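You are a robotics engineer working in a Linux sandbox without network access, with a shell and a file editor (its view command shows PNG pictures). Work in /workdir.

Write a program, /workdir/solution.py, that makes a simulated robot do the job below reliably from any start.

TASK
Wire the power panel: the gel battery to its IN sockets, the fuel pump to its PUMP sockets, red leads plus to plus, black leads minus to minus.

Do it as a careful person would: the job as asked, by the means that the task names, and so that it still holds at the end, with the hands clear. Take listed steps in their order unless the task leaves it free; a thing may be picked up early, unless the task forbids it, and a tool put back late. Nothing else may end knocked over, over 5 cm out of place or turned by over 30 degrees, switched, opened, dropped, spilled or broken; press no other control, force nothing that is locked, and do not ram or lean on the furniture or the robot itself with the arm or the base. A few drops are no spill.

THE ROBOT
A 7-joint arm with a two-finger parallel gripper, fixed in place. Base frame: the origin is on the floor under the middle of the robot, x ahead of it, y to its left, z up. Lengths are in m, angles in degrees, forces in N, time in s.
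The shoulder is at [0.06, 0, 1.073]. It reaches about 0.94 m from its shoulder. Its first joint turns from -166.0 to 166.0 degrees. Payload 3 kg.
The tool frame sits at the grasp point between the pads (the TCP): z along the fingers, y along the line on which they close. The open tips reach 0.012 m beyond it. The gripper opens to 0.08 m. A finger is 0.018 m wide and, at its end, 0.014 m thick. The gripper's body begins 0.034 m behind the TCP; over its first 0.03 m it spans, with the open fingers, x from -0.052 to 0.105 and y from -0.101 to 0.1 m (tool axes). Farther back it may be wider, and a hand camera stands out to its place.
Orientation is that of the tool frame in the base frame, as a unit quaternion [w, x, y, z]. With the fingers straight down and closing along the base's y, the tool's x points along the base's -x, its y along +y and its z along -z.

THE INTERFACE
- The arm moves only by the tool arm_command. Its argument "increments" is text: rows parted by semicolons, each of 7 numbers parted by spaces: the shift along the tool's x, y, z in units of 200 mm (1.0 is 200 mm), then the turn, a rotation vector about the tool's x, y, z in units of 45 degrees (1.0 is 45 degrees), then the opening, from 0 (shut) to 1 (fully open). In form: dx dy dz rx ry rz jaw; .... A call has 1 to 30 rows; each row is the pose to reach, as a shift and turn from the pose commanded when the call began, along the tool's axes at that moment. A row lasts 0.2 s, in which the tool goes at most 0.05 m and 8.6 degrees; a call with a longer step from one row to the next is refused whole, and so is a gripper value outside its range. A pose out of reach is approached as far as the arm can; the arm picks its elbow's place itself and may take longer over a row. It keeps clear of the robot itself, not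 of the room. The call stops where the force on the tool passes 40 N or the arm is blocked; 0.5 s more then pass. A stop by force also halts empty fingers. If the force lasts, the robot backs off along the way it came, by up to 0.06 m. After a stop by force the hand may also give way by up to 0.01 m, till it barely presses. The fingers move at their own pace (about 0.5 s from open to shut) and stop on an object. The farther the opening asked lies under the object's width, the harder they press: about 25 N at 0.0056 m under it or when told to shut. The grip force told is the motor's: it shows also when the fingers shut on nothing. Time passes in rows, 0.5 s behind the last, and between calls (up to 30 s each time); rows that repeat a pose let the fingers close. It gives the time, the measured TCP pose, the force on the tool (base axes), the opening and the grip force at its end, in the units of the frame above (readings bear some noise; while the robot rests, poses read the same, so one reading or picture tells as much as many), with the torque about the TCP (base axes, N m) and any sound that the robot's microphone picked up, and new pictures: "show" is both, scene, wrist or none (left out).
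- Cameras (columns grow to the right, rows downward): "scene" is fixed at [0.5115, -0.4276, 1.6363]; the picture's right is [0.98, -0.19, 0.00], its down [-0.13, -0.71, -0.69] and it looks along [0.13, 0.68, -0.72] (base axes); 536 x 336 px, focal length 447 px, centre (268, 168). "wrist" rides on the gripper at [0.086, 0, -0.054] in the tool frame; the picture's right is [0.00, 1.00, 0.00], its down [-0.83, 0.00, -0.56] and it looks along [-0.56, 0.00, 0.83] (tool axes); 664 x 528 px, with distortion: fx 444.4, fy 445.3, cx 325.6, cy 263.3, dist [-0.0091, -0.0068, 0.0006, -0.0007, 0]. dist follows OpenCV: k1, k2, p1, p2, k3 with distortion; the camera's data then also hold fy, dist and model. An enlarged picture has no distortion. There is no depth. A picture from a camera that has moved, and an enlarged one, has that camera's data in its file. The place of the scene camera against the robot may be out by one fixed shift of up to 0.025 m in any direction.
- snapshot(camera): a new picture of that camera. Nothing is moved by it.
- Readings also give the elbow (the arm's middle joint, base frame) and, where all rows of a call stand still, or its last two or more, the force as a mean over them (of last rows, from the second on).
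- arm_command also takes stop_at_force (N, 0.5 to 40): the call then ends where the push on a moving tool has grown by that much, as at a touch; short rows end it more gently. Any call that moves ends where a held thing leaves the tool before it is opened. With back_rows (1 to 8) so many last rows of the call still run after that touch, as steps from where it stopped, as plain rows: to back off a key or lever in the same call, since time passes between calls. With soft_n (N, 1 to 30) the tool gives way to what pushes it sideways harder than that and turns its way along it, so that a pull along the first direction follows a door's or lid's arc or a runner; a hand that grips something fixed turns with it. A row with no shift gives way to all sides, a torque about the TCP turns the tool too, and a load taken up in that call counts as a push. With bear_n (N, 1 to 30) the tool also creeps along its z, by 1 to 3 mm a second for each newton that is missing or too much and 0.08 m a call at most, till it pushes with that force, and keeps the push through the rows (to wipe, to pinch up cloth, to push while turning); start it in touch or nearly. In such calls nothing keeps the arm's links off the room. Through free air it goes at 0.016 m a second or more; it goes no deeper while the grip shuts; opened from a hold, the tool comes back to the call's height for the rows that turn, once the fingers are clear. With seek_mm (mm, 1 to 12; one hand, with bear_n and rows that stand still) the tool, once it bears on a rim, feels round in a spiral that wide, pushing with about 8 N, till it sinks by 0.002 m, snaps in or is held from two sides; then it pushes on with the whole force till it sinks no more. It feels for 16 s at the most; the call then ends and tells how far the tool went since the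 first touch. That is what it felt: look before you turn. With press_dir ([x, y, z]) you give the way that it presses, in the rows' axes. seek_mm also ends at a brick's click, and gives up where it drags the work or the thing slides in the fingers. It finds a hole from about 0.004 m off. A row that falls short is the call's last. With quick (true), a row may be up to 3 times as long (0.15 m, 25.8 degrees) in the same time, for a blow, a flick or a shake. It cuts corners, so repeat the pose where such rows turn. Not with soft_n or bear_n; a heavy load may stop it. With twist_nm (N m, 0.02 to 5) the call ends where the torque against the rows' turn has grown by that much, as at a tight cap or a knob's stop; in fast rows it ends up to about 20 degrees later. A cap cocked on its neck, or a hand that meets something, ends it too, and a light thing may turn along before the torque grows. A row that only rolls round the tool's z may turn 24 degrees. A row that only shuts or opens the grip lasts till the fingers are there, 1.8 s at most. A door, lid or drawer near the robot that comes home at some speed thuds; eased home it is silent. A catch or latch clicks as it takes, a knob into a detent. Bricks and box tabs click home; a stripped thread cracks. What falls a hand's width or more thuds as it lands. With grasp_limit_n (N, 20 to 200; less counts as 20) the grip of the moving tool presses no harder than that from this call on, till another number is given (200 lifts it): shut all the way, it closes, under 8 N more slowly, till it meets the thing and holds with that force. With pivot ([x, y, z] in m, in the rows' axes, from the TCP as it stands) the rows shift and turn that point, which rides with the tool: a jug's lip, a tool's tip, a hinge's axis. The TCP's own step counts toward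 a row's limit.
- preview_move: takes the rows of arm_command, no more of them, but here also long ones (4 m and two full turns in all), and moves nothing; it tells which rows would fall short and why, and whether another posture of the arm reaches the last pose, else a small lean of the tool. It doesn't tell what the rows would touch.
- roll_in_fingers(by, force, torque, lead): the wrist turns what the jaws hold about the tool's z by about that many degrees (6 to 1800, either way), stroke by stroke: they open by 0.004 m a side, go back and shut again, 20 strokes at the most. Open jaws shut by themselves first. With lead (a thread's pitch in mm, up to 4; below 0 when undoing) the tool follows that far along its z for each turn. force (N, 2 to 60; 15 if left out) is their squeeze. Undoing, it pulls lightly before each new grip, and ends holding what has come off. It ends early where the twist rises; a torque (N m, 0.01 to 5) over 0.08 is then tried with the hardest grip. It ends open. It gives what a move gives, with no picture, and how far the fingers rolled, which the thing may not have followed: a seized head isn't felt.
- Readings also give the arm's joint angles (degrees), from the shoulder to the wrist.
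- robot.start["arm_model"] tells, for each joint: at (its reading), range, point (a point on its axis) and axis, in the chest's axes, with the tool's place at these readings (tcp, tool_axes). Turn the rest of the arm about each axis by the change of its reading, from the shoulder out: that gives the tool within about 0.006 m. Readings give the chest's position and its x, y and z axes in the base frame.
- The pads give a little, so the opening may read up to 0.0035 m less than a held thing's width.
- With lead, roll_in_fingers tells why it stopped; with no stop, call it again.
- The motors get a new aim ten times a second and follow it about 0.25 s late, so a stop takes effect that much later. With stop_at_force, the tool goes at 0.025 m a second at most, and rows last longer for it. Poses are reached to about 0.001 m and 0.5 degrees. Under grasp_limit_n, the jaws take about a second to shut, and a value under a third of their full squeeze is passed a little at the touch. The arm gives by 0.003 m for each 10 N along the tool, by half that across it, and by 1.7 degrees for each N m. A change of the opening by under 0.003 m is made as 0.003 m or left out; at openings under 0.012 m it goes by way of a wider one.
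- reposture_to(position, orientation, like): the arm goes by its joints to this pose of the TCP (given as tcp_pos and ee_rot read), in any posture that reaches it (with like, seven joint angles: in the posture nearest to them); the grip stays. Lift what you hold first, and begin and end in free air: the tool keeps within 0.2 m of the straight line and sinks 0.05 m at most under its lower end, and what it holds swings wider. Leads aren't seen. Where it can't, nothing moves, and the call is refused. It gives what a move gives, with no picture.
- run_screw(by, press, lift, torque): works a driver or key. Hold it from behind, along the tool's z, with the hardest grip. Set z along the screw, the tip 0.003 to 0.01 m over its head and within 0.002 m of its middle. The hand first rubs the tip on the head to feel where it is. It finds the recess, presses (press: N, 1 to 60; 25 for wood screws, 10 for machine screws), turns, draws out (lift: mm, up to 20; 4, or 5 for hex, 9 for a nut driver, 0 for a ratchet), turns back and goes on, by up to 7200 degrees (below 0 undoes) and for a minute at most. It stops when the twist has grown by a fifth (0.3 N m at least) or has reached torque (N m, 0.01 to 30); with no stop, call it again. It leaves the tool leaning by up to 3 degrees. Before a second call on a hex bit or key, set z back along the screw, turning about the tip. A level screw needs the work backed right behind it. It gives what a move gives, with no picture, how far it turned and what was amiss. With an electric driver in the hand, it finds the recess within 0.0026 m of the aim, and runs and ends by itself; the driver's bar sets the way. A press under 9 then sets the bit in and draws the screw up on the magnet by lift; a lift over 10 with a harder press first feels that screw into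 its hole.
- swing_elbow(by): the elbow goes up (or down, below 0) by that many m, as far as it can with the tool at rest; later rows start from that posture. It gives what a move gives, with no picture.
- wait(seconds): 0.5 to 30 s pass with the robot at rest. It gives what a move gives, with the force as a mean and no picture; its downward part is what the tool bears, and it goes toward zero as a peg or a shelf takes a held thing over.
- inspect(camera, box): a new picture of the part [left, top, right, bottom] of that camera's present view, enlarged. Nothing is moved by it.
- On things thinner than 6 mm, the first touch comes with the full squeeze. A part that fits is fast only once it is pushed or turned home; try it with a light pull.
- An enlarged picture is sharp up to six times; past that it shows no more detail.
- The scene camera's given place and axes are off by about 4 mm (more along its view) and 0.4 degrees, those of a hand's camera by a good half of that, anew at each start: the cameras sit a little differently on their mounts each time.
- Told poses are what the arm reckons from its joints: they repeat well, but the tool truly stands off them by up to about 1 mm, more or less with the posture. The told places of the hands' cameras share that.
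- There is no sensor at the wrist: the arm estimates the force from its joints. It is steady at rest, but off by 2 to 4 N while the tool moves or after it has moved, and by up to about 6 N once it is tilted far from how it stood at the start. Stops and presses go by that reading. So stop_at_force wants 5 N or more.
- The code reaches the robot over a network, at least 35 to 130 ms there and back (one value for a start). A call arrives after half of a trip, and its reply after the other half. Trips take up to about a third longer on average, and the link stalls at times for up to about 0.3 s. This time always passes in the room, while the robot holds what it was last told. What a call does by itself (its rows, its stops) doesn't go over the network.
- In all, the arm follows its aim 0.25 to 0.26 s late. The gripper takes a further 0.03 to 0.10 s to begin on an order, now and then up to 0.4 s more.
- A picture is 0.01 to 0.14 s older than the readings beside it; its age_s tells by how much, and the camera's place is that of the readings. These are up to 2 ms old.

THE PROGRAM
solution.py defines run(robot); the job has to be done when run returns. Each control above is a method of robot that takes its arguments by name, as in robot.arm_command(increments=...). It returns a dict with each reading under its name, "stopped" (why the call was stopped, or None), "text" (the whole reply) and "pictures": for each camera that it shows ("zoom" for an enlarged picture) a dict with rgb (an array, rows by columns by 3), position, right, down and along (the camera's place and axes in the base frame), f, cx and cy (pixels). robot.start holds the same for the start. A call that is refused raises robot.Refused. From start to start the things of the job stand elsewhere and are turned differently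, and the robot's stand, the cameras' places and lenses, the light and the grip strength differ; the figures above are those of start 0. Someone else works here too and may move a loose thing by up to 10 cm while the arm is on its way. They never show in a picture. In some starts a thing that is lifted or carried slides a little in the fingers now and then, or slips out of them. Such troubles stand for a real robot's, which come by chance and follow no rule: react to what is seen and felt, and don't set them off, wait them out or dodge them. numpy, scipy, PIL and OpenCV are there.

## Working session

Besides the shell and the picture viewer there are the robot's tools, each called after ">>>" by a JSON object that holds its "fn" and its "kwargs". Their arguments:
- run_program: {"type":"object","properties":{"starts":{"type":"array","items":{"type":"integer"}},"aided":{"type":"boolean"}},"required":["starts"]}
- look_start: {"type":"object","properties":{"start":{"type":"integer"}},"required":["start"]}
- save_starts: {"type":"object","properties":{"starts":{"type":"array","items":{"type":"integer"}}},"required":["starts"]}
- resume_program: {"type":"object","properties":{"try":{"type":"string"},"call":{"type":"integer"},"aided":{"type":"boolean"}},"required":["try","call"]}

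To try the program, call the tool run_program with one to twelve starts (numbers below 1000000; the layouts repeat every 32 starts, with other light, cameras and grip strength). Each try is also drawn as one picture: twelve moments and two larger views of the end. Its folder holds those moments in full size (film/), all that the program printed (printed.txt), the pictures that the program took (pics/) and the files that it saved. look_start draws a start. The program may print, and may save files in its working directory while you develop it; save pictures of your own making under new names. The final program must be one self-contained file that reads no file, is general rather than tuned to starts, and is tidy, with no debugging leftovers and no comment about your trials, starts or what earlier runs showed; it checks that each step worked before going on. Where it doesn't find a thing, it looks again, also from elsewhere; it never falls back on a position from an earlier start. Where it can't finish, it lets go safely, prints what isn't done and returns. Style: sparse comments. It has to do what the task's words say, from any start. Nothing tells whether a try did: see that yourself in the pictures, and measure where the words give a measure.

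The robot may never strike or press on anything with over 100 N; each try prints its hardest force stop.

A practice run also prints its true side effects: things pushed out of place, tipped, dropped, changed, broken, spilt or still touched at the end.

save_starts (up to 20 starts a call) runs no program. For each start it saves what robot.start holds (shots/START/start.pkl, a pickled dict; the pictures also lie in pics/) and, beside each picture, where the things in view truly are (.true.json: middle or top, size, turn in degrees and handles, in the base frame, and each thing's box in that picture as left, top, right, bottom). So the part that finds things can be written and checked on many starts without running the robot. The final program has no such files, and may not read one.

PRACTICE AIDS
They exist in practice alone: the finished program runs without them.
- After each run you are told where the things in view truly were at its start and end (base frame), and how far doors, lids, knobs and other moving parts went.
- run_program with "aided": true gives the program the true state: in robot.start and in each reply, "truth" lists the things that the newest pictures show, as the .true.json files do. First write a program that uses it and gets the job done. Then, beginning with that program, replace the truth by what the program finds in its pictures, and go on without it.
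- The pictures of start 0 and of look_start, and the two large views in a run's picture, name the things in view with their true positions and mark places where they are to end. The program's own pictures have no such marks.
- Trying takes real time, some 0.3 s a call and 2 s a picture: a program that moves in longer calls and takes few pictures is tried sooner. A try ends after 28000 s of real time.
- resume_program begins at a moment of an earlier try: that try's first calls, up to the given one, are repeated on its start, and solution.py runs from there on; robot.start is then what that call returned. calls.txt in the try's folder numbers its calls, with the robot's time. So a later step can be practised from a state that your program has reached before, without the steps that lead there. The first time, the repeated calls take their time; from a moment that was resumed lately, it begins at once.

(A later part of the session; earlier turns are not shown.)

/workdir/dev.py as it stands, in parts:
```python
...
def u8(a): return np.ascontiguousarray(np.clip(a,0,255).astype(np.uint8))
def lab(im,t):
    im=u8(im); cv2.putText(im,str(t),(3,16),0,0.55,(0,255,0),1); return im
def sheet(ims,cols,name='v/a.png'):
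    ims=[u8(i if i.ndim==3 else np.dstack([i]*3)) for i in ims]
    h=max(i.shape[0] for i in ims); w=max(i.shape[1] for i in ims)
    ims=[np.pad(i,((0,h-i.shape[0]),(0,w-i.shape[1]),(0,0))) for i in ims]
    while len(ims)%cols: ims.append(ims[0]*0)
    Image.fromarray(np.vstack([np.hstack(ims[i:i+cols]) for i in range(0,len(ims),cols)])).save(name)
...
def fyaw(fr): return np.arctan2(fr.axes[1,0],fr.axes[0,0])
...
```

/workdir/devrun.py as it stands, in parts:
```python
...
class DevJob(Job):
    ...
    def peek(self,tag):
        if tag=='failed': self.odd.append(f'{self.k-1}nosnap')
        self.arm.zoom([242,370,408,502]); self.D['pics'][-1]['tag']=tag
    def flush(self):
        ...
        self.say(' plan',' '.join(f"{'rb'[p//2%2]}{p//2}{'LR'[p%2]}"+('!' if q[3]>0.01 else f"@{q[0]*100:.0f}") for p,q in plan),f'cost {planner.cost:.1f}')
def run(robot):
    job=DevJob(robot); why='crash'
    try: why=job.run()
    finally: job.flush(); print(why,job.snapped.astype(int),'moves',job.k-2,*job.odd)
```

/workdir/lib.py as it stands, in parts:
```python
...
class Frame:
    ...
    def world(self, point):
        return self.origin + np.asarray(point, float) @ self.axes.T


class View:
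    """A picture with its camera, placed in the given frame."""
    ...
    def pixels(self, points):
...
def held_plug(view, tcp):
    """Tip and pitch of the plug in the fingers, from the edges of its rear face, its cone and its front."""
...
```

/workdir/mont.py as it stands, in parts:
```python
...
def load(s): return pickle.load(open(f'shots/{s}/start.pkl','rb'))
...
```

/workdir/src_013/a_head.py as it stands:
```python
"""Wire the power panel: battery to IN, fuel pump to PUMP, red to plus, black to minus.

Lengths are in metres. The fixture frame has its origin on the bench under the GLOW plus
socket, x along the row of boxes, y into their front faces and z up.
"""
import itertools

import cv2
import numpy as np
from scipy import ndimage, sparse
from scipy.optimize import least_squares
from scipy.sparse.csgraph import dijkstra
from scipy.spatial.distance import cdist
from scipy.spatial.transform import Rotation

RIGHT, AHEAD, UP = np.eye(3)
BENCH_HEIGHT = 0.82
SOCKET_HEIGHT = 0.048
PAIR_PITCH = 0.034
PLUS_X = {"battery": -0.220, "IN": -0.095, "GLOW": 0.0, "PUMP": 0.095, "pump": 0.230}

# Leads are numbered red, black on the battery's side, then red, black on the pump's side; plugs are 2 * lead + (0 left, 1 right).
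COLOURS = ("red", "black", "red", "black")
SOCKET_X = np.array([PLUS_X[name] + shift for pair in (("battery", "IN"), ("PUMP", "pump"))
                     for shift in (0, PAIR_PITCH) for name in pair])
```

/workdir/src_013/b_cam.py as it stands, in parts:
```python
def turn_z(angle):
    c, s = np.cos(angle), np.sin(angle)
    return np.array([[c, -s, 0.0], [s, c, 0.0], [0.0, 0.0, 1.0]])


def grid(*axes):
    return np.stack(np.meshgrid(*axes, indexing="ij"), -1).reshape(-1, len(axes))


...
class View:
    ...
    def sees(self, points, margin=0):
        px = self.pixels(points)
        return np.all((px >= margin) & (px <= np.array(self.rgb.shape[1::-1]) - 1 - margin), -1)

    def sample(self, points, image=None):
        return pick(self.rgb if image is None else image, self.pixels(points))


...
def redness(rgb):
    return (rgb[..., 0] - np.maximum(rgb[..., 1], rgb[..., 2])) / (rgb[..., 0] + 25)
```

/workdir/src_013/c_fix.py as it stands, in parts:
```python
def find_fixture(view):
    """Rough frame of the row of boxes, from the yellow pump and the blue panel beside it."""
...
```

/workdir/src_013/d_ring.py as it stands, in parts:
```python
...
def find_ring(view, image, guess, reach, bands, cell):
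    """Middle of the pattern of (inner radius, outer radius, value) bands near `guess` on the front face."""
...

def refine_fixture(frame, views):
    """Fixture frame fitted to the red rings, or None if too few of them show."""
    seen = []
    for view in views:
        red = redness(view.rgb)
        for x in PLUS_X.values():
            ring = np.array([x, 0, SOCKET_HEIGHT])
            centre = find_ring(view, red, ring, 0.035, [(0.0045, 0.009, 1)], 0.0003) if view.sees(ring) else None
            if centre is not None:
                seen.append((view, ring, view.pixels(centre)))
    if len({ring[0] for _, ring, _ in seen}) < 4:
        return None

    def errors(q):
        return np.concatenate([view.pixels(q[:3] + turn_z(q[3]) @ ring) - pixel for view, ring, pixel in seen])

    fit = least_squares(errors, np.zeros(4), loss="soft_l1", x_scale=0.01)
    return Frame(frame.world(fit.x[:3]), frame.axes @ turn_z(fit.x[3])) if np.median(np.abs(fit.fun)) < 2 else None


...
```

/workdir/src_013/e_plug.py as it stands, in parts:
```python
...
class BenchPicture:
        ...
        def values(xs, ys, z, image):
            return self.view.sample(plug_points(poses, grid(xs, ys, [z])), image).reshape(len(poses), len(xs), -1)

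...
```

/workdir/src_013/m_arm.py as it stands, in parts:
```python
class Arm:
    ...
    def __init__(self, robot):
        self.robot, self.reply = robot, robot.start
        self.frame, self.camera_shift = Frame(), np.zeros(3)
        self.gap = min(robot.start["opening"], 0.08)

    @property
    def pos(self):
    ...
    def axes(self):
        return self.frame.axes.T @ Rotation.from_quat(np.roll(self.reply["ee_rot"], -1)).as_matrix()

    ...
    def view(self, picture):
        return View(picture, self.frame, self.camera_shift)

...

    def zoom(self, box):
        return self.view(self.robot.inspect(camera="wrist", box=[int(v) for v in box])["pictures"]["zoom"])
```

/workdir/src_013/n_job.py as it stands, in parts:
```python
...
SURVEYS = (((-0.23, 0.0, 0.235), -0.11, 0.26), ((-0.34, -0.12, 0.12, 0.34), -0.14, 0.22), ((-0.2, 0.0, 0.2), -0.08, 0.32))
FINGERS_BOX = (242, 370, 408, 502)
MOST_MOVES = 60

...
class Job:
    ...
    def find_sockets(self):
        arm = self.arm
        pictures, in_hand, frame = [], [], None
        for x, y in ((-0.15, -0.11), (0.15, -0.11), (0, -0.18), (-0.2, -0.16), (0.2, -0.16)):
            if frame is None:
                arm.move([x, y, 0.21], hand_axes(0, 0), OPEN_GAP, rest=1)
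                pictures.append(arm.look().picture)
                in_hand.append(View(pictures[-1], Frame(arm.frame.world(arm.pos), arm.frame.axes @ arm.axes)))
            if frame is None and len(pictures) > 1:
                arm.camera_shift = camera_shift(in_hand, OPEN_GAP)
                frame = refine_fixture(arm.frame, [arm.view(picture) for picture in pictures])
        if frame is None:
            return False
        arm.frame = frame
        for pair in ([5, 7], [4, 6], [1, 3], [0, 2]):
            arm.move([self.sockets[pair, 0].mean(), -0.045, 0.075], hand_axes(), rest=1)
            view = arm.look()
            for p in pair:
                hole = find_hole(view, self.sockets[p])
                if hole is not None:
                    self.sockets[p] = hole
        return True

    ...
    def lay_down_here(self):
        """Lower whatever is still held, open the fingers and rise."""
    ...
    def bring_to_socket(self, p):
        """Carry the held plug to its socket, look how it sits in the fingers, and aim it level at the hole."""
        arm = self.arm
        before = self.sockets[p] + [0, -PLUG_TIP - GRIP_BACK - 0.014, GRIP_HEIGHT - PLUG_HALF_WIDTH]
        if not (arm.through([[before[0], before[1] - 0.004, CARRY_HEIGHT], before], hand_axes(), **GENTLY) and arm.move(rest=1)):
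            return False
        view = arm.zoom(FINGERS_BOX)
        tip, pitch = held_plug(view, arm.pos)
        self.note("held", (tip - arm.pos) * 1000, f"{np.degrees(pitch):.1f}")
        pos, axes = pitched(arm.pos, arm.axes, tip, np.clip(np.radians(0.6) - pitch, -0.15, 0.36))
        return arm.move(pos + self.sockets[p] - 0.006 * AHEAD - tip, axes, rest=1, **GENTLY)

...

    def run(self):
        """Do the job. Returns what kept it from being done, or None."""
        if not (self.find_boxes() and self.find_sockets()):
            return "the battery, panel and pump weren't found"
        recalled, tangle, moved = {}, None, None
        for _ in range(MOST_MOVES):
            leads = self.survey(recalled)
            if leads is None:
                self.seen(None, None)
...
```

```bash
cd /workdir && python3 - <<'E'
import pickle,glob,numpy as np
from lib import *
R=[]
for f in glob.glob('shots/*/start.pkl'):
    s=pickle.load(open(f,'rb')); w=s['pictures']['wrist']
    fr=Frame(s['tcp_pos'],Rotation.from_quat(np.roll(s['ee_rot'],-1)).as_matrix()); v=View(w,fr)
    R.append([*w['rgb'].shape[:2],w['f'],w['cx'],w['cy'],*v.pixels([0.0018,0,0.0047]),*v.eye*1000])
R=np.array(R); print(len(R)); print(R.min(0).round(1)); print(R.max(0).round(1))
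E
python3 - <<'E'
p='/workdir/src/m_arm.py'; s=open(p).read()
s=s.replace('''        self.gap = min(robot.start["opening"], 0.08)
''','''        self.gap = min(robot.start["opening"], 0.08)
        self.hand_camera = self.in_hand(robot.start["pictures"]["wrist"])
''')
a=s.index('    def zoom(')
s=s[:a]+'''    def in_hand(self, picture):
        """A wrist picture from the present pose, placed in the tool frame."""
        return View(picture, Frame(self.frame.world(self.pos), self.frame.axes @ self.axes))

    def zoom(self, point):
        """The wrist picture around a point, enlarged four times."""
        size = np.array(self.hand_camera.rgb.shape[1::-1])
        corner = np.clip(self.hand_camera.pixels((point - self.pos) @ self.axes) - size / 8, 0, size - size // 4).astype(int)
        return self.view(self.robot.inspect(camera="wrist", box=np.r_[corner, corner + size // 4].tolist())["pictures"]["zoom"])
'''
open(p,'w').write(s)
p='/workdir/src/n_job.py'; s=open(p).read()
s=s.replace('FINGERS_BOX = (242, 370, 408, 502)\n','')
s=s.replace('''        view = arm.zoom(FINGERS_BOX)
        tip, pitch = held_plug(view, arm.pos)
''','''        tip, pitch = held_plug(arm.zoom(arm.pos - 0.005 * UP), arm.pos)
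''')
s=s.replace('in_hand.append(View(pictures[-1], Frame(arm.frame.world(arm.pos), arm.frame.axes @ arm.axes)))','in_hand.append(arm.in_hand(pictures[-1]))')
s=s.replace('    def run(self):','    def wire_up(self):')
open(p,'w').write(s)
open('/workdir/src/z_run.py','w').write('''

def run(robot):
    job = Job(robot)
    try:
        trouble = job.wire_up()
    except Exception as error:
        trouble = f"the work broke off ({error})"
        if job.arm.gap == 0:
            with contextlib.suppress(robot.Refused):
                job.lay_down_here()
    if trouble is None:
        print("Done: the battery is wired to IN and the fuel pump to PUMP.")
    else:
        empty = [name for name, snapped in zip(SOCKET_NAMES, job.snapped) if not snapped]
        print(f"Not done: {trouble}. Not plugged in: {', '.join(empty) or 'none known, but the last check failed'}.")
''')
p='/workdir/src/a_head.py'; s=open(p).read()
s=s.replace('import itertools','import contextlib\nimport itertools')
s=s.replace('''PLUS_X = {"battery": -0.220, "IN": -0.095, "GLOW": 0.0, "PUMP": 0.095, "pump": 0.230}''','''PLUS_X = {"battery": -0.220, "IN": -0.095, "GLOW": 0.0, "PUMP": 0.095, "fuel pump": 0.230}''')
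a=s.index('SOCKET_X = np.array')
s=s[:a]+'''SOCKETS = [(name, sign) for pair in (("battery", "IN"), ("PUMP", "fuel pump")) for sign in ("plus", "minus") for name in pair]
SOCKET_X = np.array([PLUS_X[name] + PAIR_PITCH * (sign == "minus") for name, sign in SOCKETS])
'''
open(p,'w').write(s)
p='/workdir/src/z_run.py'; s=open(p).read()
s=s.replace('[name for name, snapped in zip(SOCKET_NAMES, job.snapped) if not snapped]','[" ".join(socket) for socket, snapped in zip(SOCKETS, job.snapped) if not snapped]')
open(p,'w').write(s)
p='/workdir/devrun.py'; s=open(p).read()
s=s.replace('self.arm.zoom([242,370,408,502])','self.arm.zoom(self.arm.pos-0.005*UP)').replace('job.run()','job.wire_up()')
open(p,'w').write(s)
E
cat > final.sh <<'E'
#!/bin/bash
# build the final program (no development hooks) as $1
cd /workdir; python3 - "$1" <<'P'
import glob,re,sys
parts=[open(f).read().strip('\n') for f in sorted(glob.glob('src/[a-z]_*.py'))]
s='\n\n\n'.join(parts)+'\n'
s=''.join(l for l in s.splitlines(True) if not re.match(r'\s*self\.(note|peek|seen|planned)\(',l))
compile(s,'x','exec'); open(sys.argv[1],'w').write(s)
P
E
chmod +x final.sh; ./mk.sh; ./final.sh solution.py; python3 -c "
import solution; print(solution.SOCKET_X, solution.SOCKETS)"; wc solution.py; python3 -m pyflakes solution.py 2>&1 | head; awk 'length>135' solution.py | wc -l
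```

```text
32
[528.  664.  444.4 325.6 263.3 319.  426.1  84.2  -1.4 -54.7]
[528.  664.  444.4 325.6 263.3 332.4 435.9  87.    1.4 -54. ]
[-0.22  -0.095 -0.186 -0.061  0.095  0.23   0.129  0.264] [('battery', 'plus'), ('IN', 'plus'), ('battery', 'minus'), ('IN', 'minus'), ('PUMP', 'plus'), ('fuel pump', 'plus'), ('PUMP', 'minus'), ('fuel pump', 'minus')]
 1322  8770 69880 solution.py
python3.13: No module named pyflakes
3
```

>>> {"fn": "run_program", "kwargs": {"starts": [1027,1043,1047,1049,1040,1044,1025,1029,1024,1026,1028,1030]}}

```text
start 1027: the program ran to its end; ended at 1170 s after 616 calls; force stops 2, the hardest at 40 N; side effects: none; picture: runs/014_start1027/film.png
truly, at the start (base frame, m): red lead middle [0.221, 0.359, 0.819]; red plug middle [0.216, 0.458, 0.826], turned -36.0 degrees; red plug middle [0.316, 0.385, 0.826], turned -36.0 degrees; black lead middle [0.477, 0.183, 0.823]; black plug middle [0.494, 0.28, 0.826], turned -49.0 degrees; black plug middle [0.575, 0.186, 0.826], turned -48.0 degrees; red lead middle [0.512, 0.149, 0.824]; red plug middle [0.517, 0.248, 0.826], turned -41.0 degrees; red plug middle [0.61, 0.165, 0.826], turned -42.0 degrees; black lead middle [0.651, -0.005, 0.822]; black plug middle [0.607, 0.083, 0.826], turned -12.0 degrees; black plug middle [0.728, 0.056, 0.826], turned -12.0 degrees
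truly, at the end (base frame, m): black lead middle [0.405, 0.266, 0.835]; black plug middle [0.49, 0.301, 0.838], turned -41.0 degrees; red lead middle [0.402, 0.3, 0.826]; red plug middle [0.464, 0.324, 0.826], turned -87.0 degrees; red plug middle [0.491, 0.297, 0.826], turned -75.0 degrees; black lead middle [0.643, 0.12, 0.861]; black plug middle [0.648, 0.222, 0.868], turned -45.0 degrees; black plug middle [0.744, 0.126, 0.868], turned -45.0 degrees; shop rag middle [0.869, 0.28, 0.823], its own corners [[0.726, 0.276, 0.823], [0.869, 0.139, 0.823], [1.006, 0.282, 0.824], [0.864, 0.419, 0.823]], 100% lying open; bench scale tare button middle [0.788, 0.406, 0.839], slid to -0.0 (shut 0.0, open 0.002)
truly, parts that move: bench scale tare button slides from 0 (shut) to 2 (open) mm: -0 at the start, -0 to -0 on the way, -0 at the end
Not done: the four leads weren't all found. Not plugged in: battery plus, IN plus, battery minus, IN minus, PUMP plus, fuel pump plus.

start 1043: the program ran to its end; ended at 579 s after 326 calls; force stops 0; side effects: none; picture: runs/014_start1043/film.png
truly, at the start (base frame, m): red lead middle [0.22, 0.431, 0.822]; red plug middle [0.191, 0.525, 0.826], turned -22.0 degrees; red plug middle [0.306, 0.479, 0.826], turned -22.0 degrees; black lead middle [0.428, 0.234, 0.822]; black plug middle [0.437, 0.332, 0.826], turned -44.0 degrees; black plug middle [0.526, 0.246, 0.826], turned -44.0 degrees; red lead middle [0.457, 0.141, 0.82]; red plug middle [0.446, 0.239, 0.826], turned -33.0 degrees; red plug middle [0.551, 0.172, 0.826], turned -32.0 degrees; black lead middle [0.679, 0.022, 0.822]; black plug middle [0.642, 0.113, 0.826], turned -16.0 degrees; black plug middle [0.761, 0.078, 0.826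], turned -16.0 degrees
truly, at the end (base frame, m): red lead middle [0.356, 0.405, 0.861]; red plug middle [0.366, 0.504, 0.868], turned -45.0 degrees; red plug middle [0.455, 0.415, 0.868], turned -45.0 degrees; black lead middle [0.38, 0.382, 0.859]; black plug middle [0.39, 0.48, 0.868], turned -45.0 degrees; black plug middle [0.479, 0.391, 0.868], turned -45.0 degrees; red lead middle [0.584, 0.178, 0.857]; red plug middle [0.589, 0.281, 0.868], turned -45.0 degrees; red plug middle [0.684, 0.185, 0.868], turned -45.0 degrees; black lead middle [0.607, 0.156, 0.861]; black plug middle [0.613, 0.257, 0.868], turned -45.0 degrees; black plug middle [0.708, 0.161, 0.868], turned -45.0 degrees; shop rag middle [0.834, 0.315, 0.823], its own corners [[0.69, 0.311, 0.823], [0.833, 0.175, 0.823], [0.971, 0.318, 0.824], [0.828, 0.454, 0.823]], 100% lying open
truly, parts that move: bench scale tare button slides from 0 (shut) to 2 (open) mm: -0 at the start, -0 to -0 on the way, -0 at the end
Done: the battery is wired to IN and the fuel pump to PUMP.

start 1047: the program ran to its end; ended at 395 s after 220 calls; force stops 0; side effects: none; picture: runs/014_start1047/film.png
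truly, at the start (base frame, m): red lead middle [0.346, 0.461, 0.824]; red plug middle [0.326, 0.558, 0.826], turned -28.0 degrees; red plug middle [0.436, 0.5, 0.826], turned -27.0 degrees; black lead middle [0.423, 0.362, 0.823]; black plug middle [0.472, 0.449, 0.826], turned -67.0 degrees; black plug middle [0.518, 0.333, 0.826], turned -68.0 degrees; red lead middle [0.569, 0.22, 0.822]; red plug middle [0.603, 0.315, 0.826], turned -52.0 degrees; red plug middle [0.659, 0.22, 0.826], turned -49.0 degrees; black lead middle [0.628, 0.159, 0.824]; black plug middle [0.631, 0.255, 0.826], turned -43.0 degrees; black plug middle [0.728, 0.178, 0.826], turned -41.0 degrees
truly, at the end (base frame, m): red lead middle [0.464, 0.442, 0.854]; red plug middle [0.472, 0.539, 0.868], turned -45.0 degrees; red plug middle [0.561, 0.45, 0.868], turned -45.0 degrees; black lead middle [0.489, 0.412, 0.854]; black plug middle [0.496, 0.515, 0.868], turned -45.0 degrees; black plug middle [0.585, 0.426, 0.868], turned -45.0 degrees; red lead middle [0.689, 0.215, 0.861]; red plug middle [0.695, 0.316, 0.868], turned -45.0 degrees; red plug middle [0.791, 0.221, 0.868], turned -45.0 degrees; black lead middle [0.714, 0.191, 0.859]; black plug middle [0.719, 0.292, 0.868], turned -45.0 degrees; black plug middle [0.815, 0.197, 0.868], turned -45.0 degrees; shop rag middle [0.94, 0.35, 0.823], its own corners [[0.797, 0.346, 0.823], [0.939, 0.21, 0.823], [1.077, 0.353, 0.824], [0.934, 0.489, 0.823]], 100% lying open; bench scale tare button middle [0.858, 0.477, 0.839], slid to -0.0 (shut 0.0, open 0.002)
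truly, parts that move: bench scale tare button slides from 0 (shut) to 2 (open) mm: -0 at the start, -0 to -0 on the way, -0 at the end
Done: the battery is wired to IN and the fuel pump to PUMP.

start 1049: the program ran to its end; ended at 362 s after 203 calls; force stops 0; side effects: none; picture: runs/014_start1049/film.png
truly, at the start (base frame, m): red lead middle [0.369, 0.379, 0.821]; red plug middle [0.414, 0.467, 0.826], turned -66.0 degrees; red plug middle [0.465, 0.354, 0.826], turned -66.0 degrees; black lead middle [0.547, 0.273, 0.822]; black plug middle [0.563, 0.371, 0.826], turned -48.0 degrees; black plug middle [0.645, 0.278, 0.826], turned -48.0 degrees; red lead middle [0.67, 0.105, 0.824]; red plug middle [0.667, 0.202, 0.826], turned -35.0 degrees; red plug middle [0.768, 0.131, 0.826], turned -39.0 degrees; black lead middle [0.746, 0.002, 0.822]; black plug middle [0.789, 0.087, 0.826], turned -69.0 degrees; black plug middle [0.848, -0.033, 0.826], turned -75.0 degrees
truly, at the end (base frame, m): red lead middle [0.533, 0.37, 0.861]; red plug middle [0.543, 0.468, 0.868], turned -45.0 degrees; red plug middle [0.631, 0.38, 0.868], turned -45.0 degrees; black lead middle [0.557, 0.346, 0.859]; black plug middle [0.567, 0.444, 0.868], turned -45.0 degrees; black plug middle [0.656, 0.356, 0.868], turned -45.0 degrees; red lead middle [0.76, 0.144, 0.861]; red plug middle [0.766, 0.245, 0.868], turned -45.0 degrees; red plug middle [0.861, 0.15, 0.868], turned -45.0 degrees; black lead middle [0.784, 0.121, 0.859]; black plug middle [0.79, 0.221, 0.868], turned -45.0 degrees; black plug middle [0.885, 0.126, 0.868], turned -45.0 degrees; shop rag middle [1.011, 0.28, 0.823], its own corners [[0.867, 0.275, 0.823], [1.01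, 0.139, 0.823], [1.147, 0.282, 0.824], [1.005, 0.418, 0.823]], 100% lying open
truly, parts that move: bench scale tare button slides from 0 (shut) to 2 (open) mm: -0 at the start, -0 to -0 on the way, -0 at the end
Done: the battery is wired to IN and the fuel pump to PUMP.

start 1040: the program ran to its end; ended at 480 s after 282 calls; force stops 0; side effects: none; picture: runs/014_start1040/film.png
truly, at the start (base frame, m): red lead middle [0.317, 0.437, 0.822]; red plug middle [0.359, 0.526, 0.826], turned -64.0 degrees; red plug middle [0.414, 0.415, 0.826], turned -64.0 degrees; black lead middle [0.451, 0.221, 0.823]; black plug middle [0.463, 0.319, 0.826], turned -46.0 degrees; black plug middle [0.55, 0.23, 0.826], turned -46.0 degrees; red lead middle [0.5, 0.204, 0.822]; red plug middle [0.541, 0.294, 0.826], turned -63.0 degrees; red plug middle [0.597, 0.183, 0.826], turned -63.0 degrees; black lead middle [0.662, 0.046, 0.822]; black plug middle [0.654, 0.145, 0.826], turned -34.0 degrees; black plug middle [0.757, 0.076, 0.826], turned -34.0 degrees
truly, at the end (base frame, m): red lead middle [0.463, 0.369, 0.862]; red plug middle [0.472, 0.468, 0.868], turned -45.0 degrees; red plug middle [0.561, 0.38, 0.868], turned -45.0 degrees; black lead middle [0.486, 0.346, 0.86]; black plug middle [0.496, 0.444, 0.868], turned -45.0 degrees; black plug middle [0.585, 0.356, 0.868], turned -45.0 degrees; red lead middle [0.688, 0.146, 0.861]; red plug middle [0.695, 0.245, 0.868], turned -45.0 degrees; red plug middle [0.79, 0.15, 0.868], turned -45.0 degrees; black lead middle [0.713, 0.121, 0.859]; black plug middle [0.719, 0.221, 0.868], turned -45.0 degrees; black plug middle [0.815, 0.126, 0.868], turned -44.0 degrees; shop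 rag middle [0.94, 0.28, 0.823], its own corners [[0.797, 0.275, 0.823], [0.939, 0.139, 0.823], [1.077, 0.282, 0.824], [0.934, 0.418, 0.823]], 100% lying open
truly, parts that move: bench scale tare button slides from 0 (shut) to 2 (open) mm: -0 at the start, -0 to -0 on the way, -0 at the end
Done: the battery is wired to IN and the fuel pump to PUMP.

start 1044: the program ran to its end; ended at 422 s after 235 calls; force stops 0; side effects: none; picture: runs/014_start1044/film.png
truly, at the start (base frame, m): red lead middle [0.43, 0.311, 0.821]; red plug middle [0.443, 0.409, 0.826], turned -47.0 degrees; red plug middle [0.528, 0.318, 0.826], turned -47.0 degrees; black lead middle [0.564, 0.249, 0.823]; black plug middle [0.576, 0.355, 0.826], turned -46.0 degrees; black plug middle [0.662, 0.266, 0.826], turned -46.0 degrees; red lead middle [0.609, 0.202, 0.822]; red plug middle [0.61, 0.301, 0.826], turned -39.0 degrees; red plug middle [0.706, 0.223, 0.826], turned -39.0 degrees; black lead middle [0.789, -0.003, 0.822]; black plug middle [0.767, 0.093, 0.826], turned -26.0 degrees; black plug middle [0.879, 0.039, 0.826], turned -26.0 degrees
truly, at the end (base frame, m): red lead middle [0.53, 0.372, 0.86]; red plug middle [0.543, 0.468, 0.868], turned -45.0 degrees; red plug middle [0.631, 0.38, 0.868], turned -45.0 degrees; black lead middle [0.558, 0.339, 0.858]; black plug middle [0.567, 0.444, 0.868], turned -45.0 degrees; black plug middle [0.655, 0.356, 0.868], turned -45.0 degrees; red lead middle [0.76, 0.144, 0.859]; red plug middle [0.766, 0.245, 0.868], turned -45.0 degrees; red plug middle [0.861, 0.15, 0.868], turned -45.0 degrees; black lead middle [0.785, 0.119, 0.861]; black plug middle [0.79, 0.221, 0.868], turned -45.0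 degrees; black plug middle [0.885, 0.126, 0.868], turned -45.0 degrees; shop rag middle [1.011, 0.28, 0.823], its own corners [[0.867, 0.275, 0.823], [1.01, 0.139, 0.823], [1.147, 0.282, 0.824], [1.005, 0.418, 0.823]], 100% lying open
truly, parts that move: bench scale tare button slides from 0 (shut) to 2 (open) mm: -0 at the start, -0 to -0 on the way, -0 at the end
Done: the battery is wired to IN and the fuel pump to PUMP.

start 1025: the program ran to its end; ended at 832 s after 490 calls; force stops 0; side effects: none; picture: runs/014_start1025/film.png
truly, at the start (base frame, m): red lead middle [0.252, 0.368, 0.822]; red plug middle [0.299, 0.455, 0.826], turned -67.0 degrees; red plug middle [0.347, 0.34, 0.826], turned -67.0 degrees; black lead middle [0.518, 0.148, 0.822]; black plug middle [0.526, 0.246, 0.826], turned -43.0 degrees; black plug middle [0.616, 0.161, 0.826], turned -43.0 degrees; red lead middle [0.534, 0.077, 0.822]; red plug middle [0.536, 0.176, 0.826], turned -40.0 degrees; red plug middle [0.631, 0.097, 0.826], turned -40.0 degrees; black lead middle [0.79, -0.042, 0.822]; black plug middle [0.758, 0.052, 0.826], turned -20.0 degrees; black plug middle [0.874, 0.009, 0.826], turned -20.0 degrees
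truly, at the end (base frame, m): red lead middle [0.275, 0.357, 0.822]; red plug middle [0.34, 0.448, 0.826], turned -63.0 degrees; red plug middle [0.346, 0.339, 0.826], turned -55.0 degrees; black lead middle [0.436, 0.247, 0.822]; black plug middle [0.467, 0.321, 0.826], turned -64.0 degrees; black plug middle [0.526, 0.267, 0.826], turned -41.0 degrees; red lead middle [0.649, 0.114, 0.853]; red plug middle [0.66, 0.21, 0.868], turned -45.0 degrees; red plug middle [0.755, 0.115, 0.868], turned -45.0 degrees; black lead middle [0.713, 0.1, 0.867]; black plug middle [0.684, 0.186, 0.868], turned -44.0 degrees; black plug middle [0.779, 0.09, 0.868], turned -45.0 degrees; nitro engine middle [0.593, 0.612, 0.865], turned -65.0 degrees
truly, parts that move: bench scale tare button slides from 0 (shut) to 2 (open) mm: -0 at the start, -0 to -0 on the way, -0 at the end; degreaser spray trigger turns from 0 (shut) to 20 (open) degrees: -0 at the start, -0 to -0 on the way, -0 at the end
Not done: the four leads weren't all found. Not plugged in: battery plus, IN plus, battery minus, IN minus.

start 1029: the program ran to its end; ended at 15 s after 10 calls; force stops 0; side effects: none; picture: runs/014_start1029/film.png
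truly, at the start (base frame, m): red lead middle [0.282, 0.456, 0.822]; red plug middle [0.299, 0.553, 0.826], turned -49.0 degrees; red plug middle [0.38, 0.459, 0.826], turned -49.0 degrees; black lead middle [0.395, 0.298, 0.822]; black plug middle [0.398, 0.397, 0.826], turned -41.0 degrees; black plug middle [0.492, 0.316, 0.826], turned -41.0 degrees; red lead middle [0.436, 0.272, 0.824]; red plug middle [0.457, 0.368, 0.826], turned -52.0 degrees; red plug middle [0.534, 0.271, 0.826], turned -52.0 degrees; black lead middle [0.543, 0.104, 0.819]; black plug middle [0.574, 0.198, 0.826], turned -57.0 degrees; black plug middle [0.642, 0.094, 0.826], turned -57.0 degrees
truly, at the end (base frame, m): red lead middle [0.282, 0.456, 0.822]; red plug middle [0.299, 0.553, 0.826], turned -49.0 degrees; red plug middle [0.38, 0.459, 0.826], turned -49.0 degrees; black lead middle [0.395, 0.298, 0.822]; black plug middle [0.398, 0.397, 0.826], turned -41.0 degrees; black plug middle [0.492, 0.316, 0.826], turned -41.0 degrees; red lead middle [0.436, 0.272, 0.824]; red plug middle [0.457, 0.368, 0.826], turned -52.0 degrees; red plug middle [0.534, 0.271, 0.826], turned -52.0 degrees; black lead middle [0.543, 0.104, 0.819]; black plug middle [0.574, 0.198, 0.826], turned -57.0 degrees; black plug middle [0.642, 0.094, 0.826], turned -57.0 degrees; shop rag middle [0.869, 0.35, 0.823], its own corners [[0.726, 0.346, 0.823], [0.869, 0.21, 0.823], [1.006, 0.353, 0.824], [0.864, 0.489, 0.823]], 100% lying open; bench scale tare button middle [0.788, 0.477, 0.839], slid to -0.0 (shut 0.0, open 0.002)
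truly, parts that move: bench scale tare button slides from 0 (shut) to 2 (open) mm: -0 at the start, -0 to -0 on the way, -0 at the end
Not done: the battery, panel and pump weren't found. Not plugged in: battery plus, IN plus, battery minus, IN minus, PUMP plus, fuel pump plus, PUMP minus, fuel pump minus.

start 1024: the program ran to its end; ended at 515 s after 286 calls; force stops 0; side effects: none; picture: runs/014_start1024/film.png
truly, at the start (base frame, m): red lead middle [0.329, 0.375, 0.822]; red plug middle [0.369, 0.465, 0.826], turned -63.0 degrees; red plug middle [0.425, 0.354, 0.826], turned -63.0 degrees; black lead middle [0.492, 0.216, 0.824]; black plug middle [0.497, 0.314, 0.826], turned -42.0 degrees; black plug middle [0.59, 0.232, 0.826], turned -42.0 degrees; red lead middle [0.573, 0.175, 0.822]; red plug middle [0.586, 0.273, 0.826], turned -46.0 degrees; red plug middle [0.672, 0.183, 0.826], turned -46.0 degrees; black lead middle [0.747, -0.057, 0.822]; black plug middle [0.755, 0.041, 0.826], turned -43.0 degrees; black plug middle [0.845, -0.044, 0.826], turned -43.0 degrees
truly, at the end (base frame, m): red lead middle [0.497, 0.335, 0.861]; red plug middle [0.508, 0.433, 0.868], turned -45.0 degrees; red plug middle [0.596, 0.344, 0.868], turned -45.0 degrees; black lead middle [0.523, 0.31, 0.858]; black plug middle [0.532, 0.409, 0.868], turned -45.0 degrees; black plug middle [0.62, 0.32, 0.868], turned -45.0 degrees; red lead middle [0.725, 0.109, 0.86]; red plug middle [0.73, 0.21, 0.868], turned -45.0 degrees; red plug middle [0.826, 0.115, 0.868], turned -45.0 degrees; black lead middle [0.749, 0.085, 0.862]; black plug middle [0.755, 0.186, 0.868], turned -45.0 degrees; black plug middle [0.85, 0.09,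 0.868], turned -45.0 degrees; shop rag middle [0.976, 0.244, 0.823], its own corners [[0.832, 0.24, 0.823], [0.975, 0.104, 0.823], [1.112, 0.247, 0.824], [0.97, 0.383, 0.823]], 100% lying open
truly, parts that move: bench scale tare button slides from 0 (shut) to 2 (open) mm: -0 at the start, -0 to -0 on the way, -0 at the end
Done: the battery is wired to IN and the fuel pump to PUMP.

start 1026: the program ran to its end; ended at 435 s after 250 calls; force stops 0; side effects: none; picture: runs/014_start1026/film.png
truly, at the start (base frame, m): red lead middle [0.35, 0.422, 0.822]; red plug middle [0.403, 0.505, 0.826], turned -71.0 degrees; red plug middle [0.443, 0.388, 0.826], turned -71.0 degrees; black lead middle [0.506, 0.299, 0.822]; black plug middle [0.526, 0.396, 0.826], turned -50.0 degrees; black plug middle [0.605, 0.3, 0.826], turned -50.0 degrees; red lead middle [0.624, 0.163, 0.822]; red plug middle [0.645, 0.26, 0.826], turned -52.0 degrees; red plug middle [0.722, 0.163, 0.826], turned -52.0 degrees; black lead middle [0.793, 0.035, 0.822]; black plug middle [0.782, 0.133, 0.826], turned -33.0 degrees; black plug middle [0.887, 0.066, 0.826], turned -33.0 degrees
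truly, at the end (base frame, m): red lead middle [0.498, 0.405, 0.861]; red plug middle [0.508, 0.503, 0.868], turned -45.0 degrees; red plug middle [0.596, 0.415, 0.868], turned -45.0 degrees; black lead middle [0.522, 0.382, 0.859]; black plug middle [0.532, 0.479, 0.868], turned -45.0 degrees; black plug middle [0.62, 0.391, 0.868], turned -45.0 degrees; red lead middle [0.721, 0.18, 0.86]; red plug middle [0.73, 0.281, 0.868], turned -45.0 degrees; red plug middle [0.826, 0.185, 0.868], turned -45.0 degrees; black lead middle [0.75, 0.156, 0.86]; black plug middle [0.754, 0.257, 0.868], turned -45.0 degrees; black plug middle [0.85, 0.161, 0.868], turned -45.0 degrees; shop rag middle [0.976, 0.315, 0.823], its own corners [[0.832, 0.311, 0.823], [0.975, 0.174, 0.823], [1.112, 0.317, 0.824], [0.97, 0.454, 0.823]], 100% lying open
truly, parts that move: bench scale tare button slides from 0 (shut) to 2 (open) mm: -0 at the start, -0 to -0 on the way, -0 at the end; degreaser spray trigger turns from 0 (shut) to 20 (open) degrees: -0 at the start, -0 to -0 on the way, -0 at the end
Done: the battery is wired to IN and the fuel pump to PUMP.

start 1028: the program ran to its end; ended at 399 s after 220 calls; force stops 0; side effects: none; picture: runs/014_start1028/film.png
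truly, at the start (base frame, m): red lead middle [0.351, 0.32, 0.821]; red plug middle [0.441, 0.361, 0.826], turned -27.0 degrees; black lead middle [0.491, 0.251, 0.822]; black plug middle [0.498, 0.349, 0.826], turned -43.0 degrees; black plug middle [0.589, 0.265, 0.826], turned -43.0 degrees; red lead middle [0.607, 0.101, 0.822]; red plug middle [0.644, 0.192, 0.826], turned -61.0 degrees; red plug middle [0.705, 0.084, 0.826], turned -61.0 degrees; black lead middle [0.76, -0.038, 0.822]; black plug middle [0.8, 0.052, 0.826], turned -63.0 degrees; black plug middle [0.857, -0.058, 0.826], turned -63.0 degrees
truly, at the end (base frame, m): red lead middle [0.498, 0.334, 0.862]; red plug middle [0.508, 0.433, 0.868], turned -45.0 degrees; red plug middle [0.596, 0.344, 0.868], turned -45.0 degrees; black lead middle [0.522, 0.311, 0.859]; black plug middle [0.532, 0.409, 0.868], turned -45.0 degrees; black plug middle [0.62, 0.32, 0.868], turned -45.0 degrees; red lead middle [0.723, 0.107, 0.861]; red plug middle [0.73, 0.21, 0.868], turned -45.0 degrees; red plug middle [0.826, 0.114, 0.868], turned -45.0 degrees; black lead middle [0.751, 0.085, 0.86]; black plug middle [0.754, 0.186, 0.868], turned -45.0 degrees; black plug middle [0.85, 0.09, 0.868], turned -45.0 degrees; shop rag middle [0.976, 0.244, 0.823], its own corners [[0.832, 0.24, 0.823], [0.975, 0.104, 0.823], [1.112, 0.247, 0.824], [0.97, 0.383, 0.823]], 100% lying open
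truly, parts that move: bench scale tare button slides from 0 (shut) to 2 (open) mm: -0 at the start, -0 to -0 on the way, -0 at the end
Done: the battery is wired to IN and the fuel pump to PUMP.

start 1030: the program ran to its end; ended at 408 s after 234 calls; force stops 0; side effects: none; picture: runs/014_start1030/film.png
truly, at the start (base frame, m): red lead middle [0.341, 0.463, 0.822]; red plug middle [0.375, 0.556, 0.826], turned -59.0 degrees; red plug middle [0.439, 0.449, 0.826], turned -59.0 degrees; black lead middle [0.491, 0.276, 0.822]; black plug middle [0.524, 0.371, 0.826], turned -60.0 degrees; black plug middle [0.591, 0.258, 0.826], turned -61.0 degrees; red lead middle [0.608, 0.233, 0.824]; red plug middle [0.618, 0.318, 0.826], turned -49.0 degrees; red plug middle [0.712, 0.258, 0.826], turned -45.0 degrees; black lead middle [0.663, 0.156, 0.822]; black plug middle [0.667, 0.256, 0.826], turned -41.0 degrees; black plug middle [0.759, 0.173, 0.826], turned -41.0 degrees
truly, at the end (base frame, m): red lead middle [0.462, 0.441, 0.859]; red plug middle [0.472, 0.539, 0.868], turned -45.0 degrees; red plug middle [0.561, 0.45, 0.868], turned -45.0 degrees; black lead middle [0.486, 0.416, 0.861]; black plug middle [0.496, 0.515, 0.868], turned -45.0 degrees; black plug middle [0.585, 0.426, 0.868], turned -45.0 degrees; red lead middle [0.692, 0.215, 0.858]; red plug middle [0.695, 0.316, 0.868], turned -45.0 degrees; red plug middle [0.791, 0.221, 0.868], turned -45.0 degrees; black lead middle [0.716, 0.187, 0.861]; black plug middle [0.719, 0.292, 0.868], turned -45.0 degrees; black plug middle [0.815, 0.197, 0.868], turned -45.0 degrees; shop rag middle [0.94, 0.35, 0.823], its own corners [[0.797, 0.346, 0.823],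 [0.939, 0.21, 0.823], [1.077, 0.353, 0.824], [0.934, 0.489, 0.823]], 100% lying open
truly, parts that move: bench scale tare button slides from 0 (shut) to 2 (open) mm: -0 at the start, -0 to -0 on the way, -0 at the end
Done: the battery is wired to IN and the fuel pump to PUMP.
```

```bash
cd /workdir; ls runs/014_start1029 runs/014_start1029/pics; cut -c1-150 runs/014_start1029/calls.txt; cat runs/014_start1029/pics/$(ls runs/014_start1029/pics | grep json | tail -1) | head -c 700; python3 - <<'E'
from dev import *
fs=sorted(glob.glob('runs/014_start1029/pics/*.png'))
sheet([lab(cv2.resize(np.array(Image.open(f).convert('RGB')),(498,396)),f[-14:]) for f in fs],3)
E
```

```text
runs/014_start1029:
calls.txt
film
film.png
pics
printed.txt
solution.py

runs/014_start1029/pics:
000_scene.json
000_scene.png
000_wrist.json
000_wrist.png
002_wrist.json
002_wrist.png
005_wrist.json
005_wrist.png
007_wrist.json
007_wrist.png
009_wrist.json
009_wrist.png
012_wrist.json
012_wrist.png
1 3.9 s arm_command
2 4.0 s snapshot
3 6.9 s arm_command
4 7.0 s snapshot
5 9.5 s arm_command
6 9.6 s snapshot
7 11.8 s arm_command
8 11.8 s snapshot
9 15.1 s arm_command
10 15.1 s snapshot
{"position": [0.5562, 0.1054, 1.0825], "right": [-0.7176, 0.6964, 0.003], "down": [0.5744, 0.5895, 0.5681], "along": [0.3938, 0.4093, -0.8229], "f": 444.4, "cx": 325.6, "cy": 263.3, "fy": 445.3, "dist": [-0.0091, -0.0068, 0.0006, -0.0007, 0], "model": "radial", "age_s": 0.048}
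```

View /workdir/v/a.png

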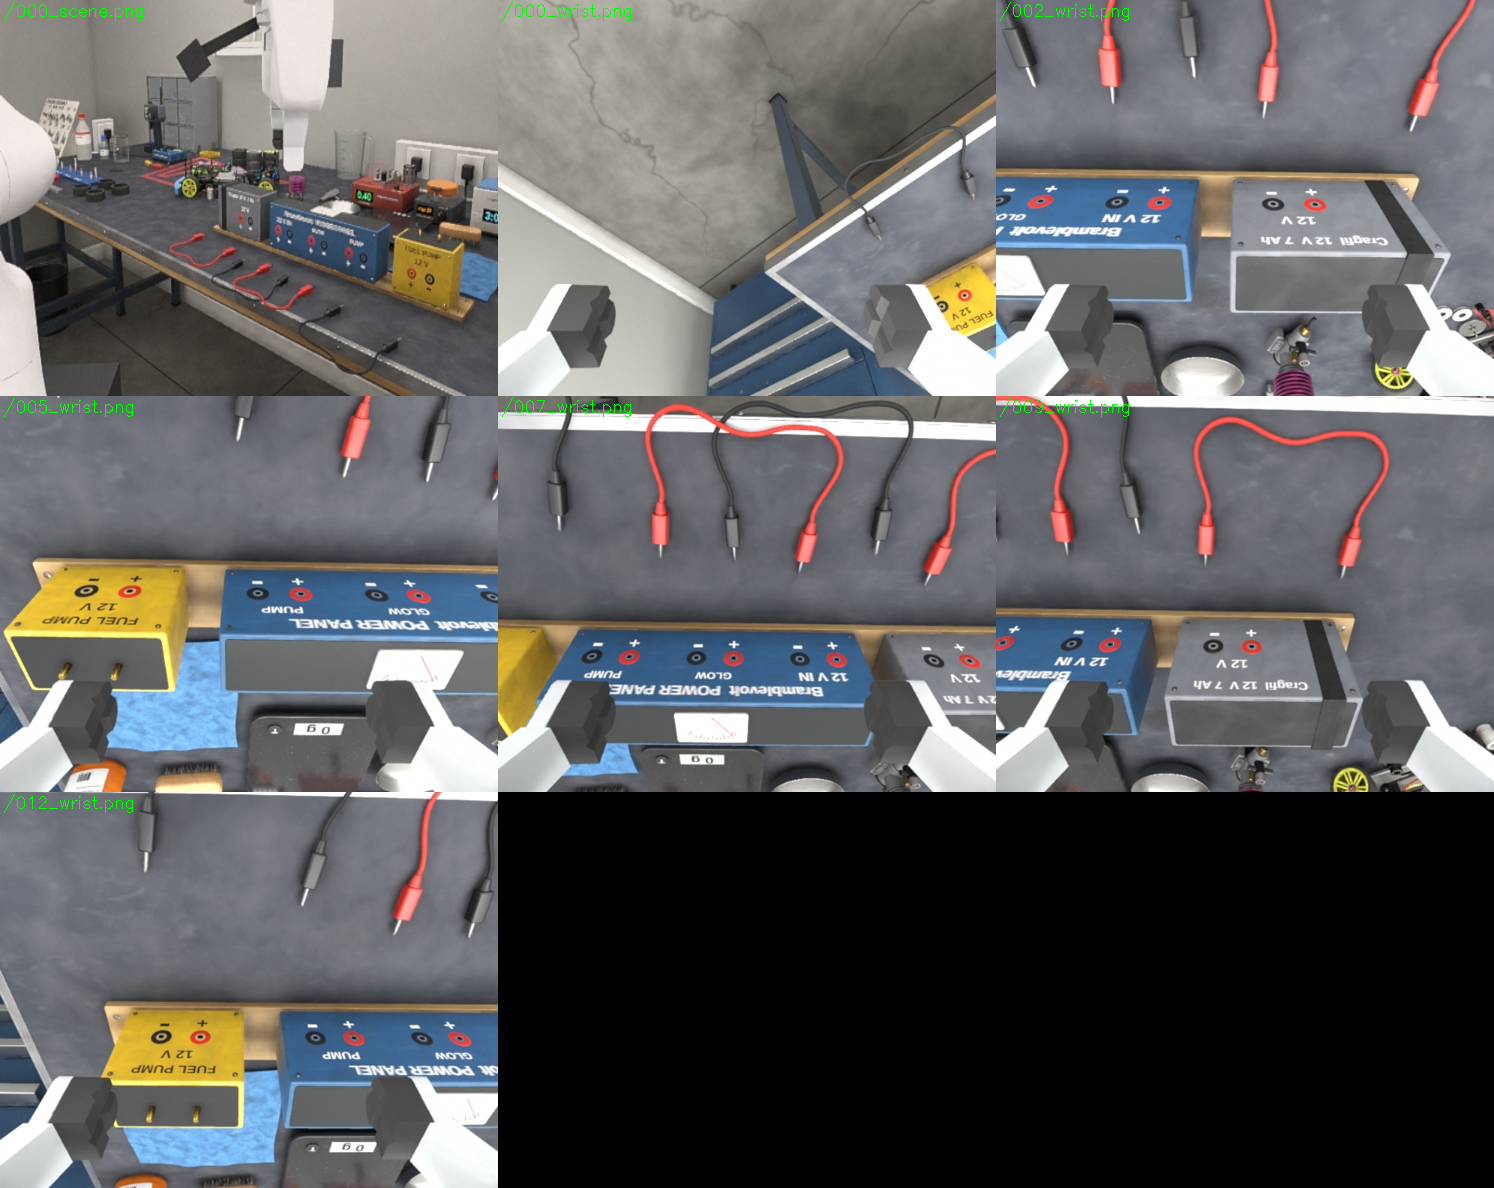

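```bash
cd /workdir && cat >> dev.py <<'E'
import json
def loadpic(f):
    p=json.load(open(f[:-4]+'.json')); p['rgb']=np.array(Image.open(f).convert('RGB')); return p
def runpics(run,kind='wrist'): return [loadpic(f) for f in sorted(glob.glob(f'runs/{run}/pics/*_{kind}.png'))]
E
python3 - <<'E'
from dev import *
sc=runpics('014_start1029','scene')[0]; W=runpics('014_start1029')[1:]
fr,s=find_fixture(View(sc)); print(fr.origin,np.degrees(fyaw(fr)),s,sc['position'])
# true: layout 5
for w in W:
    v=View(w,fr); red=redness(v.rgb)
    print([None if (c:=find_ring(v,red,np.array([x,0,0.048]),r,[(0.0045,0.009,1)],0.0003)) is None else ((c-[x,0,0.048])*1000).round(0)[[0,2]].tolist() for r in (0.035,) for x in PLUS_X.values()])
    f2,s2=find_fixture(View(w)); print('   wrist',s2,f2 and (f2.origin,np.degrees(fyaw(f2))))
print(refine_fixture(fr,[View(w,fr) for w in W]))
E
```

```text
[0.585 0.423 0.82 ] -44.00000000000002 0.8566586335500082 [0.3837, -0.5157, 1.1826]
[None, None, None, None, None]
   wrist 0.3853451321522395 None
[None, None, None, None, None]
   wrist 0.7638015667597453 (array([0.567, 0.384, 0.82 ]), np.float64(-45.375098708314))
[None, None, None, None, None]
   wrist 0.6428875495990117 None
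[None, None, None, None, None]
   wrist 0.39382364352544147 None
[None, None, None, None, None]
   wrist 0.7159297188123067 (array([0.566, 0.385, 0.82 ]), np.float64(-44.91673247220934))
None
```

```bash
cd /workdir && python3 - <<'E'
p='src/d_ring.py'; s=open(p).read()
s=s.replace('''def refine_fixture(frame, views):
    """Fixture frame fitted to the red rings, or None if too few of them show."""
    seen = []
    for view in views:
        red = redness(view.rgb)
        for x in PLUS_X.values():
            ring = np.array([x, 0, SOCKET_HEIGHT])
            centre = find_ring(view, red, ring, 0.035, [(0.0045, 0.009, 1)], 0.0003) if view.sees(ring) else None
            if centre is not None:
                seen.append((view, ring, view.pixels(centre)))
    if len({ring[0] for _, ring, _ in seen}) < 4:
        return None

    def errors(q):
        return np.concatenate([view.pixels(q[:3] + turn_z(q[3]) @ ring) - pixel for view, ring, pixel in seen])

    fit = least_squares(errors, np.zeros(4), loss="soft_l1", x_scale=0.01)
    return Frame(frame.world(fit.x[:3]), frame.axes @ turn_z(fit.x[3])) if np.median(np.abs(fit.fun)) < 2 else None
''','''def fit_rings(views, offset):
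    """Shift and turn of the row of red rings, looked for around an offset; None if too few of them show."""
    seen = []
    for view in views:
        red = redness(view.rgb)
        for ring in grid(list(PLUS_X.values()), [0], [SOCKET_HEIGHT]):
            centre = find_ring(view, red, ring + offset, 0.035, [(0.0045, 0.009, 1)], 0.0003) if view.sees(ring + offset) else None
            if centre is not None:
                seen.append((view, ring, view.pixels(centre)))
    if len({ring[0] for _, ring, _ in seen}) < 4:
        return None

    def errors(q):
        return np.concatenate([view.pixels(q[:3] + turn_z(q[3]) @ ring) - pixel for view, ring, pixel in seen])

    fit = least_squares(errors, np.r_[offset, 0], loss="soft_l1", x_scale=0.01)
    return fit.x if np.median(np.abs(fit.fun)) < 2 and abs(fit.x[2]) < 0.012 else None


def refine_fixture(frame, views):
    """The fixture frame from wrist pictures that are placed in a rough one, or None."""
    for offset in sorted(grid(np.arange(-2, 3) * 0.045, np.arange(-3, 4) * 0.03, [0]), key=np.linalg.norm):
        fit = fit_rings(views, offset)
        if fit is not None:
            closer = fit_rings(views, fit[:3])
            fit = fit if closer is None else closer
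            return Frame(frame.world(fit[:3]), frame.axes @ turn_z(fit[3]))
    return None
''')
open(p,'w').write(s)
E
./mk.sh; cat >> dev.py <<'E'
def final_surveys(run):
    fr,_=find_fixture(View(runpics(run,'scene')[0])); W=runpics(run)[1:]
    fr=refine_fixture(fr,[View(w,fr) for w in W[:2]]); V=[View(w,fr) for w in W]
    out=[];cur=[]
    for v in V[6:]:
        if v.axes[2,2]<-0.95 and v.eye[2]>0.27: cur.append(v)
        elif cur: out.append(cur); cur=[]
    if cur: out.append(cur)
    return fr,out
def tview(V,x0=-0.42,x1=0.42,cell=0.0012,y0=-0.24,name=''):
    V=V[:3]; xs,ys=np.arange(x0,x1,cell),np.arange(0.02,y0,-cell); G=grid(xs,ys,[0.003]).reshape(len(xs),len(ys),3)
    n=np.argmin([abs(G[...,0]-v.eye[0]) for v in V],0)
    return lab(u8(1.3*np.swapaxes(sum(v.sample(G)*(n==i)[...,None] for i,v in enumerate(V)),0,1)),name)
E
python3 - <<'E'
from dev import *
sc=runpics('014_start1029','scene')[0]; W=runpics('014_start1029')[1:]
fr,s=find_fixture(View(sc))
for d in ([0,0,0],[0.04,0.04,0],[-0.08,-0.08,0],[0.05,-0.1,0]):
    f0=Frame(fr.world(d),fr.axes); t=time.time(); f=refine_fixture(f0,[View(w,f0) for w in W[:2]]); print(f and (f.origin,np.degrees(fyaw(f))),time.time()-t)
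fr,S=final_surveys('014_start1025'); print([len(s) for s in S])
sheet([tview(s,name=i) for i,s in enumerate(S)][-14:],2)
E
```

```text
(array([0.56 , 0.385, 0.818]), np.float64(-44.937148140444705)) 0.11550617218017578
(array([0.56 , 0.385, 0.818]), np.float64(-44.93656869332944)) 0.6563680171966553
(array([0.491, 0.452, 0.82 ]), np.float64(-44.92604422159356)) 0.138688325881958
(array([0.56 , 0.384, 0.818]), np.float64(-44.93634915985016)) 0.25082993507385254
[3, 3, 3, 3, 3, 3, 3, 3, 3, 3, 10, 10, 10, 20, 13, 3, 3, 10, 10]
```

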